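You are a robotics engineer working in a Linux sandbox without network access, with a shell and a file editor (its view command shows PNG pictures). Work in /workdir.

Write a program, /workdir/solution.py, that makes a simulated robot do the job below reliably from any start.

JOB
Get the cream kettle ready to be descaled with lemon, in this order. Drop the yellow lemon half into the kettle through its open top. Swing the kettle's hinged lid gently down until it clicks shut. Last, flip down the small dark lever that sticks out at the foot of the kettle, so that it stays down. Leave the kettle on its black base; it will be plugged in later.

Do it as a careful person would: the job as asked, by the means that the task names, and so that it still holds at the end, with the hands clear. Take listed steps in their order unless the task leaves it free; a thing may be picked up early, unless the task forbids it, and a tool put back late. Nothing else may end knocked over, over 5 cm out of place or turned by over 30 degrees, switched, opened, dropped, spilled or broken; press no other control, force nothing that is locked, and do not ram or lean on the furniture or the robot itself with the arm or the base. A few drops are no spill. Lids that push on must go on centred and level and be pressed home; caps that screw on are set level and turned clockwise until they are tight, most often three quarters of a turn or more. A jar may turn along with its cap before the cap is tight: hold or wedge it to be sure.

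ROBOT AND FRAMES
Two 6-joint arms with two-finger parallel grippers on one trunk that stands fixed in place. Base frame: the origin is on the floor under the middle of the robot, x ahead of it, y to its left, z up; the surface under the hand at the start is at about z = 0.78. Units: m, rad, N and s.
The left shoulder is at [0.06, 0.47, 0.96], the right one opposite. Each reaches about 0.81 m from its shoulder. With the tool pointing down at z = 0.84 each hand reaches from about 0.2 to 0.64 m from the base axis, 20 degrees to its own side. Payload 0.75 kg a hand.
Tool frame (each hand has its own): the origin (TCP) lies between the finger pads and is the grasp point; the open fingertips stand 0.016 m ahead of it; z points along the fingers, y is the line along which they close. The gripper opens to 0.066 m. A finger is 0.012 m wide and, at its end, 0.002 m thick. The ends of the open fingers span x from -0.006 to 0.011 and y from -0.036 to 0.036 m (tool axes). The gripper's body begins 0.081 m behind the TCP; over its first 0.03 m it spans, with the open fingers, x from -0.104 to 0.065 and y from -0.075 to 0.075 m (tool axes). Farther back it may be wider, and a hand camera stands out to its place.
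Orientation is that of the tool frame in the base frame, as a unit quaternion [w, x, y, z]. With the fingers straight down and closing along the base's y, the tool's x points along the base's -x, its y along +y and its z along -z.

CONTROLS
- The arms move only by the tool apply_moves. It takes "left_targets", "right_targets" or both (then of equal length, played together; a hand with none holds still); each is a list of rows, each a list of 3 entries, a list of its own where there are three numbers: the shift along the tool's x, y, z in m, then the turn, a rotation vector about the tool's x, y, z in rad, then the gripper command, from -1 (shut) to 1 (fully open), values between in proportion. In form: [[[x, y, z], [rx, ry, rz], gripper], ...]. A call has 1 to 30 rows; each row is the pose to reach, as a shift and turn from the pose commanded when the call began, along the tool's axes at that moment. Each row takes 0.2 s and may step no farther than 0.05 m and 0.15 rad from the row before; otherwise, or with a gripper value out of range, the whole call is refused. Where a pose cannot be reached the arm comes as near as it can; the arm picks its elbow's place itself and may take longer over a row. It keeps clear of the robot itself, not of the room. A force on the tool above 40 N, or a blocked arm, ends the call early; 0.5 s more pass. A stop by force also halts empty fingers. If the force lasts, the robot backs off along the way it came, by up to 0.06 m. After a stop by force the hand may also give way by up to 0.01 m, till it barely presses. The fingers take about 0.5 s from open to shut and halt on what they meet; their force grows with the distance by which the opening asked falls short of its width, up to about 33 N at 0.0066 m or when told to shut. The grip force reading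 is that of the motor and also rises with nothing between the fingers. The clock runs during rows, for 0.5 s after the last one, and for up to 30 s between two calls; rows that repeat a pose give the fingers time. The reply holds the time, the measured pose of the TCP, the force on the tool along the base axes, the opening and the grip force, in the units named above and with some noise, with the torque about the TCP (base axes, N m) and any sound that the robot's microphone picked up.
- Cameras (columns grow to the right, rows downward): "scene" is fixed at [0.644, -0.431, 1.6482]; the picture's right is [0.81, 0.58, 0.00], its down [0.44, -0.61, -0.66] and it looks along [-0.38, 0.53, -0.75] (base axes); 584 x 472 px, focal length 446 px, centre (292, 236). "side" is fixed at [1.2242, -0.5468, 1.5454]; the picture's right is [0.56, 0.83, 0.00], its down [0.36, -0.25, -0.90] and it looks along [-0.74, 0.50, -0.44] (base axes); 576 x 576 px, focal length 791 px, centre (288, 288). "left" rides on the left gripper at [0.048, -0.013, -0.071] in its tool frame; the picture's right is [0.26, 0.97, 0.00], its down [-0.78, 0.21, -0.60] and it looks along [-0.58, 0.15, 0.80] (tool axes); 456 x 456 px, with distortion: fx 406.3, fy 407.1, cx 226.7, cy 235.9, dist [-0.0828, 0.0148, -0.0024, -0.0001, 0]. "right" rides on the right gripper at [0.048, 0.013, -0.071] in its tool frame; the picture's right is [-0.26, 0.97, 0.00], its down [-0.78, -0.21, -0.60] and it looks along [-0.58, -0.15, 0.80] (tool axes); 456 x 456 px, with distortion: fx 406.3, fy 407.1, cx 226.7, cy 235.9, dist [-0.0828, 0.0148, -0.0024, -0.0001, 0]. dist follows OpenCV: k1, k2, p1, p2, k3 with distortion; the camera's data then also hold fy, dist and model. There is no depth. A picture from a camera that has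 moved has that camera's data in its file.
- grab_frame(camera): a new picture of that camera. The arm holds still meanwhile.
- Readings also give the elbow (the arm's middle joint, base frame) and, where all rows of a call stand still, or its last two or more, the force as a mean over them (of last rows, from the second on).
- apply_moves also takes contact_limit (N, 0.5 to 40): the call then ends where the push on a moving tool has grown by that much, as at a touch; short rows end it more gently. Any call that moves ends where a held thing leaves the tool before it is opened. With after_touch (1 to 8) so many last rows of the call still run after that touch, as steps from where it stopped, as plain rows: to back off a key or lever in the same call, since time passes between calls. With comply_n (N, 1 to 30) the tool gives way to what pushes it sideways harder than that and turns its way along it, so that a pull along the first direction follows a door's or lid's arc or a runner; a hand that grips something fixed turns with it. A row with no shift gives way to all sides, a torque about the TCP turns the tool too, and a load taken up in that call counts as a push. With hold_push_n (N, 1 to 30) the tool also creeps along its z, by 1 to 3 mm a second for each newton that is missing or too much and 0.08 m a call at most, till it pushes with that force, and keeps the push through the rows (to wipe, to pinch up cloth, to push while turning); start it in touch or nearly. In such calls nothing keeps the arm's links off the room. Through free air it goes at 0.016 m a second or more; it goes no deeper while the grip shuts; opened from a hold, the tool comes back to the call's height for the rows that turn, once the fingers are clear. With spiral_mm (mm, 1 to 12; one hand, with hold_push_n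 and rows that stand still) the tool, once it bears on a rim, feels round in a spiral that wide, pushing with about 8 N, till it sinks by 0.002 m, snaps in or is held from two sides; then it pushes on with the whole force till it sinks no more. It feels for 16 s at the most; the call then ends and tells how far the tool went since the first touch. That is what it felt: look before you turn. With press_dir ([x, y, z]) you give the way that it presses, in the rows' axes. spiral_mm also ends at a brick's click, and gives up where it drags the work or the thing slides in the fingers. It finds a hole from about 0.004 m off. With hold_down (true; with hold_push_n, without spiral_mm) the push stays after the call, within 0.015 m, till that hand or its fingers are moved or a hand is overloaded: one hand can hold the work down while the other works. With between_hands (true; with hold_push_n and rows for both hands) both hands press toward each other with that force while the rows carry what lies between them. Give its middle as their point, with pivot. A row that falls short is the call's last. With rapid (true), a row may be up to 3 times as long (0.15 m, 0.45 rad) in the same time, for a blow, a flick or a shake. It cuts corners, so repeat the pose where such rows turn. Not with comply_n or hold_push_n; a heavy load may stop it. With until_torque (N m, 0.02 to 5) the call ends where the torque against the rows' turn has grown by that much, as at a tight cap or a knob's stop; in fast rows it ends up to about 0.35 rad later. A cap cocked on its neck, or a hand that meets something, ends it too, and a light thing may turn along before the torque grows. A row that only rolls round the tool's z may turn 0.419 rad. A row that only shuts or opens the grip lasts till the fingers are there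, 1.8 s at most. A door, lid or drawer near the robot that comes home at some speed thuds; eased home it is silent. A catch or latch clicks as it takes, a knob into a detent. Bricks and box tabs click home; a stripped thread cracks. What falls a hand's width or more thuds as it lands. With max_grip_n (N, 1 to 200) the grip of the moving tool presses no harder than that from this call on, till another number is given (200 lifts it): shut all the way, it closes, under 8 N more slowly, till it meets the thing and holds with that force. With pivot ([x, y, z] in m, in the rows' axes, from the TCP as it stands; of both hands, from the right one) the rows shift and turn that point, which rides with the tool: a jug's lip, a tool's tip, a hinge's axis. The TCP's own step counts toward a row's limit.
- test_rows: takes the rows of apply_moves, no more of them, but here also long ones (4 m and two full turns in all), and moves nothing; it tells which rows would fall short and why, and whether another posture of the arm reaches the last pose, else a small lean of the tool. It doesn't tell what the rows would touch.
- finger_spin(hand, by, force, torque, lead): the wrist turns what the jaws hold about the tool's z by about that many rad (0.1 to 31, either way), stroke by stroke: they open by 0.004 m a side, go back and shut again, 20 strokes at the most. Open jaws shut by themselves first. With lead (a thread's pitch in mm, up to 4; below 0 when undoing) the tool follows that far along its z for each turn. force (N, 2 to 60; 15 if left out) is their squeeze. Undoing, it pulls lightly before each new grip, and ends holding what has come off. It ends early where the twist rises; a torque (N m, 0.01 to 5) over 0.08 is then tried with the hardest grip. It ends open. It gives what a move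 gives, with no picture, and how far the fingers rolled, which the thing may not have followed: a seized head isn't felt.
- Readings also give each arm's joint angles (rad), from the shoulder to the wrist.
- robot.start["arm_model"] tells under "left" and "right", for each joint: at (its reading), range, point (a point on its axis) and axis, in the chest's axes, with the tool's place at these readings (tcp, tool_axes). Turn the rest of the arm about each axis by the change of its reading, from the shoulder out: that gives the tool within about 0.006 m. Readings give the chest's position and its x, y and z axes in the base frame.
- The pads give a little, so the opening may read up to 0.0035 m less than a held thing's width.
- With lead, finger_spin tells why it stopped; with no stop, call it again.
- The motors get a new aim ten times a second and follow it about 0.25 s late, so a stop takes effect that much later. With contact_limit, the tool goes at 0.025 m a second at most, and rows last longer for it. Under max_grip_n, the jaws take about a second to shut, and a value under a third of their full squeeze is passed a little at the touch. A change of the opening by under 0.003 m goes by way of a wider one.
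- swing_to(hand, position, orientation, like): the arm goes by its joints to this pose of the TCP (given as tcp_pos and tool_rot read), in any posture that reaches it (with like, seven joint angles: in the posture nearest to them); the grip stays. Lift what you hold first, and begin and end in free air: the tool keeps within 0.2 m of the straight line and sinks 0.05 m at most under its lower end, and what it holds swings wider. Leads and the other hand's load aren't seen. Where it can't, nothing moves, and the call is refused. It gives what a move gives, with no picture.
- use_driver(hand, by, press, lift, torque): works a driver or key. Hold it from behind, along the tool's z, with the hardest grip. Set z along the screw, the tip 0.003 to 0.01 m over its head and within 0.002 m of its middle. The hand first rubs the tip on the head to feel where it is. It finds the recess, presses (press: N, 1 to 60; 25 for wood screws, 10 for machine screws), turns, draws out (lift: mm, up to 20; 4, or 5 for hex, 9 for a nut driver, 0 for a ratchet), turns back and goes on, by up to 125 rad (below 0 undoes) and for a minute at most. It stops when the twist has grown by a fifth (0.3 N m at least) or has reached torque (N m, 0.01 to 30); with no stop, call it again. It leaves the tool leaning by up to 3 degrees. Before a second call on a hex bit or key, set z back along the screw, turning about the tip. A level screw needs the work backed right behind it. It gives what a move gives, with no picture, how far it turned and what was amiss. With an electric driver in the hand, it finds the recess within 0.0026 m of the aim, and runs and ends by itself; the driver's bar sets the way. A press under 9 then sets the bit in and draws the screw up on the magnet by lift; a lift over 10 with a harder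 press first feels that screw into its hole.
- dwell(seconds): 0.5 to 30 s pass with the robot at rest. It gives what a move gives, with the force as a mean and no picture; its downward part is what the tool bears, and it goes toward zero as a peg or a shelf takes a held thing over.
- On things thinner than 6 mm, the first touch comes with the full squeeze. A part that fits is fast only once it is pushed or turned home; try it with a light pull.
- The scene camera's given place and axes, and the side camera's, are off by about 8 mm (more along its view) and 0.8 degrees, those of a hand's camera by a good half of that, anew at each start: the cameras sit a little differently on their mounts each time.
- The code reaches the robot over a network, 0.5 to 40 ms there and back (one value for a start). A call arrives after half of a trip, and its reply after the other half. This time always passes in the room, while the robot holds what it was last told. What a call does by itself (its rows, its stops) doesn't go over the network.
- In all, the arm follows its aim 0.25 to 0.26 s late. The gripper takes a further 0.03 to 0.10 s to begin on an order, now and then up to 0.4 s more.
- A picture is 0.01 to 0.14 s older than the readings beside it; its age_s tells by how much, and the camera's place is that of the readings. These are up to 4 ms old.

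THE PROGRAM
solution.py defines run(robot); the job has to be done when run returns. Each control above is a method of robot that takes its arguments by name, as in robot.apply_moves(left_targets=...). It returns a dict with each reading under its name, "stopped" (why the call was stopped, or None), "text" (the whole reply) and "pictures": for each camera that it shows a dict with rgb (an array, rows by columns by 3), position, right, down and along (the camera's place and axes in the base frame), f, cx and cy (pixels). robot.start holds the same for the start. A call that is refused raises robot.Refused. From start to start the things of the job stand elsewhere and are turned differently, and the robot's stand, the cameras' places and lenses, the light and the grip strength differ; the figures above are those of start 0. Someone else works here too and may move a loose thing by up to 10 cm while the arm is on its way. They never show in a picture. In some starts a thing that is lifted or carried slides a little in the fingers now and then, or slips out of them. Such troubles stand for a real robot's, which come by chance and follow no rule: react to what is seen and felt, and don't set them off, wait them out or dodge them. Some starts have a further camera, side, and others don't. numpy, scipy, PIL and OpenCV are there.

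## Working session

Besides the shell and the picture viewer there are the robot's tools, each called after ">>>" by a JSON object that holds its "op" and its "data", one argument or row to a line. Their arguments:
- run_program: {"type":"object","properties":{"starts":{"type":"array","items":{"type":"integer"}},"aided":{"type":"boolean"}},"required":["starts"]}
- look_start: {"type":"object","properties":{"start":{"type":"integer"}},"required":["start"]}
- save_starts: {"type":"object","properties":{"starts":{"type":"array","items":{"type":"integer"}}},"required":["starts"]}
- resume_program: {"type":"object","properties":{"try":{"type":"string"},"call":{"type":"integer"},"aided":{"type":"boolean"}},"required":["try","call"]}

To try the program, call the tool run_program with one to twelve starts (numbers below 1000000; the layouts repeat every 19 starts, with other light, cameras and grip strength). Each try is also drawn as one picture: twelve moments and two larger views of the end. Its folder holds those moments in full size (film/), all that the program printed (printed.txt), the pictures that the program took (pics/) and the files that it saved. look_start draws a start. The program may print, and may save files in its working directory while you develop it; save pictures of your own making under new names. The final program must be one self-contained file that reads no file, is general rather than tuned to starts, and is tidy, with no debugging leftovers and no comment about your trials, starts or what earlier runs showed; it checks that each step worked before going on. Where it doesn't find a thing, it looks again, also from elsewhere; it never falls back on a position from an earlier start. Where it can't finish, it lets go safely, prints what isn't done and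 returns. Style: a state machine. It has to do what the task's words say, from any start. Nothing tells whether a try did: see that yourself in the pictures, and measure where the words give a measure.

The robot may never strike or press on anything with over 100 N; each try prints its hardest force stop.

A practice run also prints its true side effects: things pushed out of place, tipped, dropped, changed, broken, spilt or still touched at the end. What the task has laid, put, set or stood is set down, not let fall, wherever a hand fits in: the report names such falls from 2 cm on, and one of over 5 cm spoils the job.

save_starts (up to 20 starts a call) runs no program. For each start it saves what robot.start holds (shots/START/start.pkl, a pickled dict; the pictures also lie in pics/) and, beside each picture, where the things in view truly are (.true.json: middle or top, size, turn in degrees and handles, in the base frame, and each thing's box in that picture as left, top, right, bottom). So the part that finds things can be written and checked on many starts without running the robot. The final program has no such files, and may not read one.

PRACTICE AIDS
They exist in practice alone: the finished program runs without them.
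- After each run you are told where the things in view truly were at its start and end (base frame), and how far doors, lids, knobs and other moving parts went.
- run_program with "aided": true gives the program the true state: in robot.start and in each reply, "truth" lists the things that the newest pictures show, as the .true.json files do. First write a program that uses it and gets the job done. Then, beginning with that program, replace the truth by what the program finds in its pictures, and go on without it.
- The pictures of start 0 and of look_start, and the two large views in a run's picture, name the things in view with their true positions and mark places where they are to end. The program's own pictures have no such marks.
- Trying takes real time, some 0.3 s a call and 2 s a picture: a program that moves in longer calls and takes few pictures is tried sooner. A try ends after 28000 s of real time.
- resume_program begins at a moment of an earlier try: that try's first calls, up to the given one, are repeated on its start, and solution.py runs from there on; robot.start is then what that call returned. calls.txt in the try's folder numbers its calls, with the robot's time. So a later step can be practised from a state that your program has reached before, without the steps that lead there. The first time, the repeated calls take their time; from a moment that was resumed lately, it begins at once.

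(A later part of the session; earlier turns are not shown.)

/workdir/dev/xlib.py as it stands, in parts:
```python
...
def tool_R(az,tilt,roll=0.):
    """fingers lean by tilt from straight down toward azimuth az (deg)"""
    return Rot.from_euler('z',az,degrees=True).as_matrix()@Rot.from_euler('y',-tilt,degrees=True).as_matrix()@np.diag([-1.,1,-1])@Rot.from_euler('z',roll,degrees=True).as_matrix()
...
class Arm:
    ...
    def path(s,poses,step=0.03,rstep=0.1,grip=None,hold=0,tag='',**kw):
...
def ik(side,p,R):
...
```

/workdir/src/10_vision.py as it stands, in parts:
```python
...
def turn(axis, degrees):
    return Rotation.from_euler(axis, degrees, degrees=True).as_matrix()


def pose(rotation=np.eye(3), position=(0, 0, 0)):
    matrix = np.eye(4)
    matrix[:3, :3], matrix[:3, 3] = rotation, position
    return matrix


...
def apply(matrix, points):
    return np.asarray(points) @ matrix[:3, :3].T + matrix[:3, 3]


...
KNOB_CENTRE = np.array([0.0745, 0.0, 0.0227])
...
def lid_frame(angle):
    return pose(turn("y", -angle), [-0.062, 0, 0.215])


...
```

```bash
cd /workdir && cat dev/xlib.py && cat dev/x4.py && cat dev/mont.py
```

```text
import numpy as np, pickle, cv2
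from scipy.spatial.transform import Rotation as Rot
def q2R(q): return Rot.from_quat([q[1],q[2],q[3],q[0]]).as_matrix()
def R2q(R):
    x,y,z,w=Rot.from_matrix(R).as_quat(); return [w,x,y,z]
def tool_R(az,tilt,roll=0.):
    """fingers lean by tilt from straight down toward azimuth az (deg)"""
    return Rot.from_euler('z',az,degrees=True).as_matrix()@Rot.from_euler('y',-tilt,degrees=True).as_matrix()@np.diag([-1.,1,-1])@Rot.from_euler('z',roll,degrees=True).as_matrix()
LOG=[]
class Arm:
    def __init__(s,robot,side):
        s.r=robot;s.side=side;s.last=robot.start;s.grip=1.0
        s.cp=s.p.copy();s.cR=s.R.copy()
    @property
    def p(s): return np.array(s.last[s.side+'_tcp_pos'])
    @property
    def R(s): return q2R(s.last[s.side+'_tool_rot'])
    def rep(s,tag=''):
        l=s.last;k=s.side
        print(f"{tag:10s}{k[0]} t={l['time']:.1f} p={s.p.round(4)} err={((s.p-s.cp)*1000).round(1)} rerr={np.degrees(Rot.from_matrix(s.R@s.cR.T).as_rotvec()).round(1)} F={l[k+'_ft_force']} w={l[k+'_grip_width']} gf={l[k+'_grip_force']} stop={l['stopped']}", [ (a,b) for a,b in l.items() if 'sound' in a])
    def path(s,poses,step=0.03,rstep=0.1,grip=None,hold=0,tag='',**kw):
        if grip is not None: s.grip=grip
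        pts=[];p0,R0=s.cp,s.cR
        for p1,R1 in poses:
            p1=np.array(p1,float);rv=Rot.from_matrix(R0.T@R1).as_rotvec()
            n=max(1,int(np.ceil(max(np.linalg.norm(p1-p0)/step,np.linalg.norm(rv)/rstep))))
            for i in range(1,n+1): pts.append((p0+(p1-p0)*i/n,R0@Rot.from_rotvec(rv*i/n).as_matrix()))
            p0,R0=p1,R1
        pts+=[pts[-1]]*hold
        while pts:
            ch,pts=pts[:30],pts[30:]
            rows=[[list(s.cR.T@(p-s.cp)),list(Rot.from_matrix(s.cR.T@R).as_rotvec()),s.grip] for p,R in ch]
            s.last=s.r.apply_moves(**{s.side+'_targets':rows},**kw)
            s.cp,s.cR=ch[-1]
            if s.last['stopped']:
                s.rep(tag);print(s.last['text']);s.cp=s.p.copy();s.cR=s.R.copy();return False
        s.rep(tag);return True
    def go(s,p,R=None,**kw): return s.path([(p,s.cR if R is None else R)],**kw)
    def snap(s,tag='',cam=None):
        r=s.r.grab_frame(camera=cam or s.side);r['tag']=tag;r['cam']=cam or s.side;LOG.append(r);return r
def save(): pickle.dump(LOG,open('log.pkl','wb'))
def truth(r): return {t['name']:t for t in r['truth']} if isinstance(r['truth'],list) else {t['name']:t for t in r['truth']['things']}
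def ik(side,p,R):
    sh=np.array([0.06,0.47 if side=='left' else -0.47,0.96]);w=np.array(p)-0.2*R[:,2]-sh
    az=np.arctan2(w[1],w[0]);h=np.hypot(w[0],w[1]);d=np.hypot(h,w[2]);a,b=0.3059,0.3
    if d>a+b: return d,None
    el=np.arctan2(w[2],h);A=np.arccos((a*a+d*d-b*b)/(2*a*d));B=np.arccos((b*b+d*d-a*a)/(2*b*d))
    pf=el-B
    F=tool_R(np.degrees(az),90+np.degrees(pf));M=F.T@R
    q4,q5,q6=Rot.from_matrix(M).as_euler('ZYZ')
    return round(d,3),np.degrees([az,np.pi/2-el-A-0.1974,A+B+0.1974,q4,q5,q6]).round(0)
def run(robot):
    T=truth(robot.start)
    piv=np.array(T['kettle lid']['pivot']);ax=np.array([piv[0],piv[1]+0.062,0.78]);lem=np.array(T['lemon half']['centre'])
    sw=np.array(T['kettle switch']['centre']);kn=np.array(T['kettle lid']['handles'][0])
    L=Arm(robot,'left');R=Arm(robot,'right')
    def snap(A,tag):
        r=A.snap(tag);r['read']={k:v for k,v in A.last.items() if k.startswith(A.side)}
    for g in (0.3,-0.3,1):
        R.go(R.cp,grip=g,hold=2);snap(R,'grip');L.go(L.cp,grip=g,hold=2);snap(L,'grip')
    R.go(ax+[-0.2,-0.1,0.36],tool_R(25,0));snap(R,'over')
    R.go(ax+[-0.17,-0.1,0.30],tool_R(20,30));snap(R,'over2')
    Rs=tool_R(30,45)
    R.go(sw+[-0.07,-0.04,0.10],Rs);snap(R,'sw1')
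    R.go(sw+[-0.04,-0.023,0.05],Rs);snap(R,'sw2')
    R.go(sw+[-0.07,-0.04,0.20],Rs)
    R.go(kn+[-0.12,-0.05,0.03],tool_R(20,45));snap(R,'kn0')
    Rk=tool_R(80,55)
    R.go(kn+[-0.03,-0.16,0.02],Rk);snap(R,'kn1')
    R.go(kn+[-0.01,-0.09,0.02],Rk);snap(R,'kn2')
    R.go(kn-0.04*Rk[:,2],Rk);snap(R,'kn3')
    R.go(kn+[-0.03,-0.16,0.05],Rk)
    R.go(ax+[-0.2,-0.25,0.36],tool_R(35,0))
    a=np.degrees(np.arctan2(ax[1]-0.47,ax[0]-0.06));u=np.array([np.cos(np.radians(a)),np.sin(np.radians(a)),0])
    L.go(ax-0.25*u+[0,0,0.32],tool_R(a,25));snap(L,'l0')
    L.go(ax-0.15*u+[0,0,0.27],tool_R(a,50));snap(L,'l1')
    L.go(ax-0.22*u+[0,0,0.32],tool_R(a,50))
    L.go(L.cp,tool_R(a,55,80),rstep=0.14);L.go(L.cp,tool_R(a,60,160),rstep=0.14);snap(L,'l2')
    L.go(ax-0.10*u+[0,0,0.30]);snap(L,'l3')
    L.go(ax-0.03*u+[0,0,0.27]);snap(L,'l4');L.snap('l4','scene');L.snap('l4','side')
    save()
import sys,cv2,numpy as np
def mont(files,out,cols,w=None,labels=None):
    ims=[cv2.imread(f) if isinstance(f,str) else f for f in files]
    if w: ims=[cv2.resize(i,(w,int(i.shape[0]*w/i.shape[1])),interpolation=cv2.INTER_AREA if w<i.shape[1] else cv2.INTER_CUBIC) for i in ims]
    H=max(i.shape[0] for i in ims);W=max(i.shape[1] for i in ims)
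    rows=(len(ims)+cols-1)//cols
    M=np.zeros((rows*H,cols*W,3),np.uint8)
    for k,i in enumerate(ims):
        r,c=divmod(k,cols);M[r*H:r*H+i.shape[0],c*W:c*W+i.shape[1]]=i
        if labels: cv2.putText(M,str(labels[k]),(c*W+4,r*H+18),0,0.6,(0,0,255),2)
    cv2.imwrite(out,M)
if __name__=='__main__':
    mont(sys.argv[4:],sys.argv[1],int(sys.argv[2]),int(sys.argv[3]) or None,labels=list(range(len(sys.argv)-4)))
```

```bash
cd /workdir && cat dev/tv2.py dev/tv1.py && cat start0/pics/000_scene.json && ls start0 start0/pics runs/005_start5 && cat runs/005_start5/printed.txt | cut -c1-220 && cat shots/5/pics/*scene*true.json 2>/dev/null | head -150
```

```text
import sys,pickle,json,time;import numpy as np
exec(open('src/10_vision.py').read())
sys.path.insert(0,'dev')
from xlib import q2R
from mont import mont
mounts=pickle.load(open('dev/mounts.pkl','rb'))
def tool(rd,c): return pose(q2R(rd[c+'_tool_rot']),rd[c+'_tcp_pos'])
rng=np.random.default_rng(1)
for s in map(int,sys.argv[1:]):
    d=pickle.load(open(f'shots/{s}/start.pkl','rb'));t={x['name']:x for x in json.load(open(f'shots/{s}/pics/000_scene.true.json'))['things']}
    K=pose(turn('z',90),np.array(t['kettle lid']['pivot'])*[1,1,0]+[0,.062,.78])
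    L=[r for r in pickle.load(open(f'runs/005_start{s}/log.pkl','rb'))[6:] if 'read' in r]
    for c in('left','right'):
        pics=[d['pictures'][c]]+[r['pictures'][c] for r in L if r['cam']==c][:2]
        v=View(dict(pics[0],rgb=np.mean([p['rgb'] for p in pics],0)));M=inverse(tool(d,c))@v.camera;t0=time.time()
        f=v.align(M,lambda eye:finger_outline(d[c+'_grip_width']),M[:3,3],0.004,0.35)
        print(s,c,'mount q',round(f.quality,2),((f.camera-mounts[s,c])[:3,3]*1000).round(1),round(time.time()-t0,1))
        for r in L:
            if r['cam']!=c: continue
            v=View(r['pictures'][c]);v.cover(f.camera,finger_corners(r['read'][c+'_grip_width']));T0=inverse(K)@tool(r['read'],c);o=[]
            for k in range(3):
                T=nudge(np.r_[rng.normal(0,.008,3),rng.normal(0,.025,3)]*(k>0),T0[:3,3])@T0;t0=time.time()
                g=v.align(T@f.camera,lambda eye:kettle_outline(eye,82,0),T[:3,3],0.012,2.8);X=g.camera@inverse(f.camera)
                o.append(f"{g.quality:.2f} {(K[:3,:3]@(X-T0)[:3,3]*1000).round(0)}")
            print('  ',r['tag'],*o,round(time.time()-t0,1))
import sys,pickle,json,time;import numpy as np
exec(open('src/10_vision.py').read())
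rows=[]
for s in map(int,sys.argv[1:]):
    d=pickle.load(open(f'shots/{s}/start.pkl','rb'));t={x['name']:x for x in json.load(open(f'shots/{s}/pics/000_scene.true.json'))['things']}
    p=np.array(t['kettle lid']['pivot'])+[0,.062,0];lem=np.array(t['lemon half']['centre'])
    for c in('scene','side'):
        if c not in d['pictures']: print(s,'no side');continue
        t0=time.time();v=View(d['pictures'][c]);K,q=search_kettle(v,v.camera,82,0);e=(K[:2,3]-p[:2])*1000;y=bearing(K[:3,0])-90
        L=find_lemons(v,v.camera);le=[np.linalg.norm(f[:2]-lem[:2])*1000 for f,b in L]
        rows.append((c=='side',q,*e,y,time.time()-t0))
        if q<.5 or np.abs(e).max()>25 or abs(y)>2.5 or len(L)!=1 or le[0]>25: print(s,c,round(q,2),e.round(0),round(y,1),'lemon',np.round(le))
R=np.array(rows)
for k in(0,1): r=R[R[:,0]==k,1:];print(r.mean(0).round(2),r.std(0).round(2),r.min(0).round(2))
{"position": [0.644, -0.431, 1.6482], "right": [0.8142, 0.5805, 0.0], "down": [0.4378, -0.614, -0.6567], "along": [-0.3813, 0.5348, -0.7541], "f": 446.1, "cx": 292.0, "cy": 236.0, "age_s": 0.029}runs/005_start5:
calls.txt
film
film.png
log.pkl
pics
printed.txt
solution.py

start0:
pics

start0/pics:
000_left.json
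000_left.png
000_right.json
000_right.png
000_scene.json
000_scene.png
000_side.json
000_side.png
          r t=1.2 p=[ 0.258  -0.1341  1.1796] err=[ 0.4 -0.1  0. ] rerr=[ 0.  -0.1  0. ] F=[-1.3, -4.1, -5.3] w=0.043 gf=0.1 stop=None []
          l t=2.5 p=[0.3008 0.4703 1.1753] err=[-0.2  0.1 -0.1] rerr=[0. 0. 0.] F=[1.0, -0.1, 2.2] w=0.0432 gf=0.1 stop=None []
          r t=3.9 p=[ 0.2573 -0.1338  1.1796] err=[-0.3  0.2  0. ] rerr=[0.  0.1 0.1] F=[0.9, 1.4, 0.8] w=0.023 gf=0.1 stop=None []
          l t=5.2 p=[0.3008 0.4702 1.1752] err=[-0.2  0.  -0.2] rerr=[-0.   0.1  0. ] F=[2.2, 0.2, 3.3] w=0.023 gf=0.1 stop=None []
          r t=6.6 p=[ 0.2575 -0.1342  1.1798] err=[-0.1 -0.2  0.2] rerr=[-0.1  0.   0. ] F=[-6.1, -10.6, -11.8] w=0.0655 gf=0.1 stop=None []
          l t=7.9 p=[0.3007 0.4703 1.1751] err=[-0.3  0.1 -0.3] rerr=[-0.   0.1  0. ] F=[-0.4, -0.9, 0.4] w=0.066 gf=0.1 stop=None []
          r t=9.7 p=[ 0.319  -0.1004  1.1434] err=[-1.  -0.4  3.4] rerr=[ 0.2 -0.1 -0. ] F=[-14.9, -21.2, -17.8] w=0.0655 gf=0.0 stop=None []
          r t=11.4 p=[ 0.3524 -0.0975  1.0695] err=[  2.4   2.5 -10.5] rerr=[-1.1  1.2  0.2] F=[9.1, 16.9, 5.6] w=0.0655 gf=0.0 stop=None []
          r t=13.2 p=[ 0.3556 -0.0934  0.9273] err=[2.6 2.6 9.3] rerr=[ 0.8 -0.4 -0.7] F=[2.2, 1.0, 4.8] w=0.0655 gf=0.0 stop=None []
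          r t=14.4 p=[ 0.3791 -0.081   0.8702] err=[-3.9 -2.   2.2] rerr=[-0.1 -0.2  0. ] F=[-7.3, -10.4, 5.4] w=0.0655 gf=0.0 stop=None []
          r t=16.1 p=[ 0.3535 -0.0975  1.0025] err=[  0.5  -1.5 -15.5] rerr=[-1.6  0.7 -0.1] F=[1.3, -0.9, -9.1] w=0.0655 gf=0.1 stop=None []
          r t=17.4 p=[ 0.3995 -0.1219  1.0849] err=[ -0.5   2.1 -17.1] rerr=[-1.2  1.1  0.2] F=[-0.4, 0.7, -8.2] w=0.0655 gf=0.1 stop=None []
          r t=20.2 p=[ 0.4874 -0.2353  1.0924] err=[-2.6 -1.3  0.4] rerr=[ 0.   0.3 -0.4] F=[-15.1, -1.7, -5.6] w=0.0655 gf=0.0 stop=None []
          r t=21.4 p=[ 0.5069 -0.1667  1.092 ] err=[-3.1 -2.7  0. ] rerr=[0.3 0.5 0. ] F=[-17.4, -7.6, -5.6] w=0.0655 gf=0.1 stop=None []
          r t=22.3 p=[ 0.5125 -0.1108  1.0949] err=[-1.8 -4.5 -0. ] rerr=[ 0.1  0.6 -0. ] F=[-18.2, -9.4, -6.2] w=0.0655 gf=0.0 stop=None []
          r t=23.8 p=[ 0.4967 -0.2335  1.1102] err=[  6.7   0.5 -11.8] rerr=[ 0.2  1.5 -0.1] F=[19.7, 4.8, 3.7] w=0.0655 gf=0.0 stop=None []
          r t=26.9 p=[ 0.3195 -0.2529  1.1415] err=[-0.5 -2.9  1.5] rerr=[ 0.9 -0.1  0.2] F=[-10.3, -9.1, -12.0] w=0.0655 gf=0.1 stop=None []
          l t=29.7 p=[0.3427 0.1816 1.0971] err=[-2.4  2.9 -2.9] rerr=[0.9 0.5 0.4] F=[-7.6, 8.7, -6.1] w=0.066 gf=0.0 stop=None []
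          l t=31.2 p=[0.413  0.1068 1.0521] err=[-2.1 -0.4  2.1] rerr=[ 0.5  0.1 -0.1] F=[1.2, -0.7, 6.3] w=0.066 gf=0.0 stop=None []
          l t=32.4 p=[0.3703 0.1526 1.0922] err=[ 4.2 -4.6 -7.8] rerr=[ 0.9  0.5 -0.1] F=[5.9, -8.2, 1.6] w=0.066 gf=0.1 stop=None []
          l t=34.9 p=[0.3672 0.1551 1.0903] err=[ 1.1 -2.1 -9.7] rerr=[ 1.5  0.7 -0.1] F=[7.6, -10.0, 3.5] w=0.066 gf=0.0 stop=None []
          l t=37.4 p=[0.3673 0.155  1.091 ] err=[ 1.2 -2.2 -9. ] rerr=[1.2 0.9 0.2] F=[8.2, -8.3, 3.4] w=0.066 gf=0.1 stop=None []
          l t=39.0 p=[0.4471 0.0735 1.0763] err=[-3.   2.  -3.7] rerr=[ 0.8 -0.  -0. ] F=[-8.7, 8.6, -4.3] w=0.066 gf=0.1 stop=None []
          l t=40.1 p=[0.4975 0.0229 1.0474] err=[-1.5  1.5 -2.6] rerr=[ 0.8 -0.1 -0.1] F=[-11.2, 11.3, -4.1] w=0.066 gf=0.0 stop=None []
{"time_s": 0.0, "things": [{"name": "lemon half", "centre": [0.494, 0.145, 0.797], "size": [0.052, 0.049, 0.033], "yaw": -164.0, "tilt": 0, "foot_top_z": [0.78, 0.813], "box": [359, 319, 373, 344]}, {"name": "kettle", "centre": [0.52, -0.032, 0.894], "size": [0.219, 0.156, 0.196], "yaw": -90.0, "tilt": 0, "foot_top_z": [0.796, 0.992], "handles": [[0.52, -0.125, 0.909]], "box": [261, 288, 361, 417]}, {"name": "kettle lid", "centre": [0.521, -0.053, 1.052], "handles": [[0.52, -0.074, 1.072]], "moves": "turns", "axis": [1.0, 0.0, 0.0], "pivot": [0.52, -0.062, 0.995], "now": 81.8, "shut_open": [0.0, 82.0], "box": [274, 274, 329, 343]}, {"name": "kettle switch", "centre": [0.423, -0.056, 0.818], "handles": [[0.419, -0.058, 0.822]], "moves": "turns", "axis": [0.5, -0.87, 0.0], "pivot": [0.457, -0.036, 0.818], "now": 0.0, "shut_open": [0.0, 14.0], "box": [253, 350, 270, 364]}]}
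```

View /workdir/start0/pics/000_scene.png

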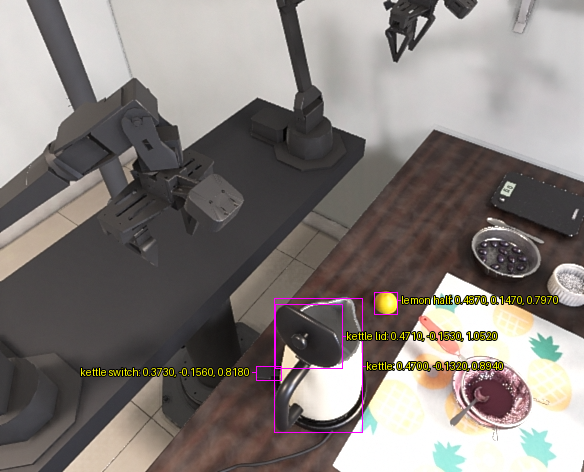

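View /workdir/start0/pics/000_side.png

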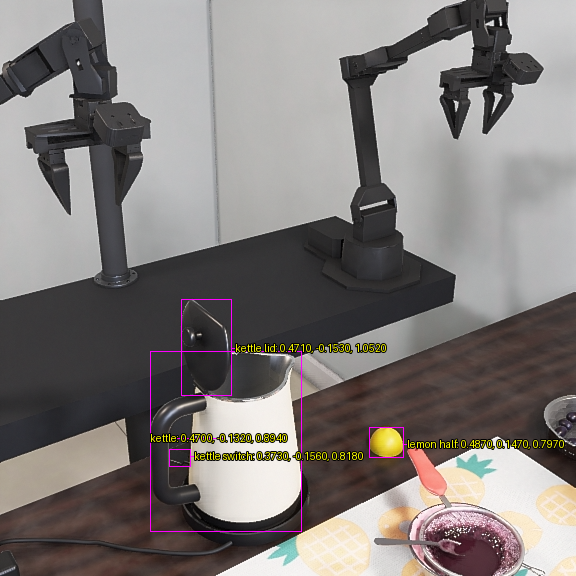

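```bash
cd /workdir && export OMP_NUM_THREADS=1 OPENBLAS_NUM_THREADS=1 && python - <<'E'
import pickle,sys
sys.path.insert(0,'dev')
from xlib import *
d=pickle.load(open('shots/5/start.pkl','rb'))
print([k for k in d]); print(d['text'][:1500])
import json; print(json.dumps(d['arm_model']['right'])[:1500])
exec(open('src/10_vision.py').read())
for kx,ky in[(.52,0),(.52,-.1),(.42,0),(.42,-.1)]:
    K=pose(turn('z',90),[kx,ky,.78])
    for az,t in[(90,50),(90,55),(82,50)]:
        R=tool_R(az,t)
        print(kx,ky,az,t,*[ik('right',apply(K@lid_frame(a),KNOB_CENTRE)-R@[.003,0,.008],R) for a in(82,40,0)])
E
```

```text
['stopped', 'text', 'time', 'left_tcp_pos', 'left_tool_rot', 'left_ft_force', 'left_wrist_torque', 'left_grip_width', 'left_grip_force', 'left_joint angles', 'left_elbow', 'right_tcp_pos', 'right_tool_rot', 'right_ft_force', 'right_wrist_torque', 'right_grip_width', 'right_grip_force', 'right_joint angles', 'right_elbow', 'chest position', 'chest axes', 'pictures', 'arm_model']
time: 0.0
left_tcp_pos: [0.301, 0.4702, 1.1754]
left_tool_rot: [-0.003, -0.001, 1.0, 0.001]
left_ft_force: [0.4, -0.3, 0.6]
left_wrist_torque: [-0.02, -0.02, -0.04]
left_grip_width: 0.0658
left_grip_force: 0.0
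left_joint angles: [0.0, -0.314, 0.0, 1.504, -0.002, 1.96, 0.0]
left_elbow: [0.0273, 0.4683, 1.2633]
right_tcp_pos: [0.2576, -0.134, 1.1796]
right_tool_rot: [-0.003, 0.0, 1.0, -0.005]
right_ft_force: [-0.3, -0.7, -1.1]
right_wrist_torque: [0.05, -0.01, 0.01]
right_grip_width: 0.0659
right_grip_force: 0.1
right_joint angles: [1.038, 0.236, 0.0, 0.845, 0.0, 2.073, 1.038]
right_elbow: [0.1243, -0.3606, 1.2377]
chest position: [-0.0001, -0.0, 0.9597]
chest axes: [[1.0, -0.0002, 0.0], [0.0002, 1.0, 0.0], [0.0, 0.0, 1.0]]
{"at": [1.03934, 0.23492, 0.0, 0.84561, 0.00052, 2.07328, 1.03812], "range": [[-3.05433, 3.05433], [-1.81514, 1.22173], [0.0, 0.0], [0.03491, 3.10669], [-3.05433, 3.05433], [-1.8326, 2.19911], [-3.05433, 3.05433]], "point": [[0.06, -0.47, -0.048], [0.06, -0.47, 0.0], [0.06, -0.47, 0.0], [0.1247, -0.3599, 0.2779], [0.2142, -0.2078, 0.3721], [0.2589, -0.1318, 0.4192], [0.2582, -0.1328, 0.3145]], "axis": [[0.0, 0.0, 1.0], [-0.862, 0.5069, 0.0], [0.0, 0.0, 0.0], [-0.862, 0.5069, 0.0], [0.4471, 0.7605, 0.4709], [-0.8621, 0.5067, 0.0004], [-0.0065, -0.0103, -0.9999]], "slides": [false, false, false, false, false, false, false], "tcp": [0.2577, -0.1338, 0.2195], "tool_axes": [[-1.0, -0.0006, 0.0057], [-0.0006, 0.9999, -0.0103], [-0.0057, -0.0103, -0.9999]]}
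0.52 0 90 50 (np.float64(0.574), array([ 27.,  35.,  48.,  45.,  74., -66.])) (np.float64(0.594), array([ 33.,  44.,  34.,  42.,  74., -59.])) (np.float64(0.596), array([ 35.,  49.,  32.,  42.,  70., -59.]))
0.52 0 90 55 (np.float64(0.564), array([ 26.,  33.,  54.,  51.,  70., -72.])) (np.float64(0.583), array([ 31.,  41.,  43.,  48.,  69., -65.])) (np.float64(0.585), array([ 34.,  46.,  41.,  49.,  64., -66.]))
0.52 0 82 50 (np.float64(0.558), array([ 29.,  30.,  57.,  43.,  65., -62.])) (np.float64(0.578), array([ 34.,  37.,  46.,  39.,  64., -55.])) (np.float64(0.58), array([ 37.,  42.,  45.,  39.,  59., -56.]))
0.52 -0.1 90 50 (np.float64(0.541), array([ 17.,  25.,  65.,  49.,  77., -79.])) (np.float64(0.552), array([ 23.,  29.,  60.,  48.,  73., -74.])) (np.float64(0.548), array([ 26.,  33.,  62.,  48.,  67., -76.]))
0.52 -0.1 90 55 (np.float64(0.531), array([ 15.,  24.,  69.,  55.,  76., -83.])) (np.float64(0.542), array([ 22.,  28.,  64.,  54.,  71., -79.])) (np.float64(0.538), array([ 25.,  32.,  66.,  55.,  65., -82.]))
0.52 -0.1 82 50 (np.float64(0.522), array([ 18.,  20.,  72.,  48.,  69., -75.])) (np.float64(0.534), array([ 24.,  25.,  68.,  46.,  65., -70.])) (np.float64(0.53), array([ 27.,  29.,  69.,  47.,  58., -72.]))
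0.42 0 90 50 (np.float64(0.498), array([ 34.,  14.,  81.,  47.,  61., -71.])) (np.float64(0.521), array([ 39.,  21.,  73.,  44.,  58., -66.])) (np.float64(0.522), array([ 42.,  27.,  72.,  46.,  53., -67.]))
0.42 0 90 55 (np.float64(0.486), array([ 32.,  14.,  85.,  54.,  59., -78.])) (np.float64(0.508), array([ 38.,  20.,  77.,  52.,  55., -73.])) (np.float64(0.51), array([ 41.,  26.,  77.,  54.,  50., -75.]))
0.42 0 82 50 (np.float64(0.483), array([ 35.,  11.,  86.,  44.,  53., -64.])) (np.float64(0.507), array([ 41.,  18.,  78.,  41.,  50., -58.])) (np.float64(0.508), array([ 44.,  24.,  77.,  42.,  44., -60.]))
0.42 -0.1 90 50 (np.float64(0.459), array([ 21.,   6.,  93.,  50.,  68., -83.])) (np.float64(0.472), array([ 28.,  10.,  89.,  50.,  63., -79.])) (np.float64(0.467), array([ 32.,  15.,  91.,  52.,  56., -81.]))
0.42 -0.1 90 55 (np.float64(0.448), array([ 19.,   5.,  96.,  57.,  68., -88.])) (np.float64(0.46), array([ 27.,  10.,  92.,  57.,  61., -85.])) (np.float64(0.456), array([ 31.,  15.,  94.,  60.,  55., -89.]))
0.42 -0.1 82 50 (np.float64(0.442), array([ 22.,   2.,  98.,  49.,  61., -77.])) (np.float64(0.456), array([ 30.,   7.,  94.,  48.,  55., -72.])) (np.float64(0.451), array([ 34.,  12.,  95.,  51.,  47., -75.]))
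```

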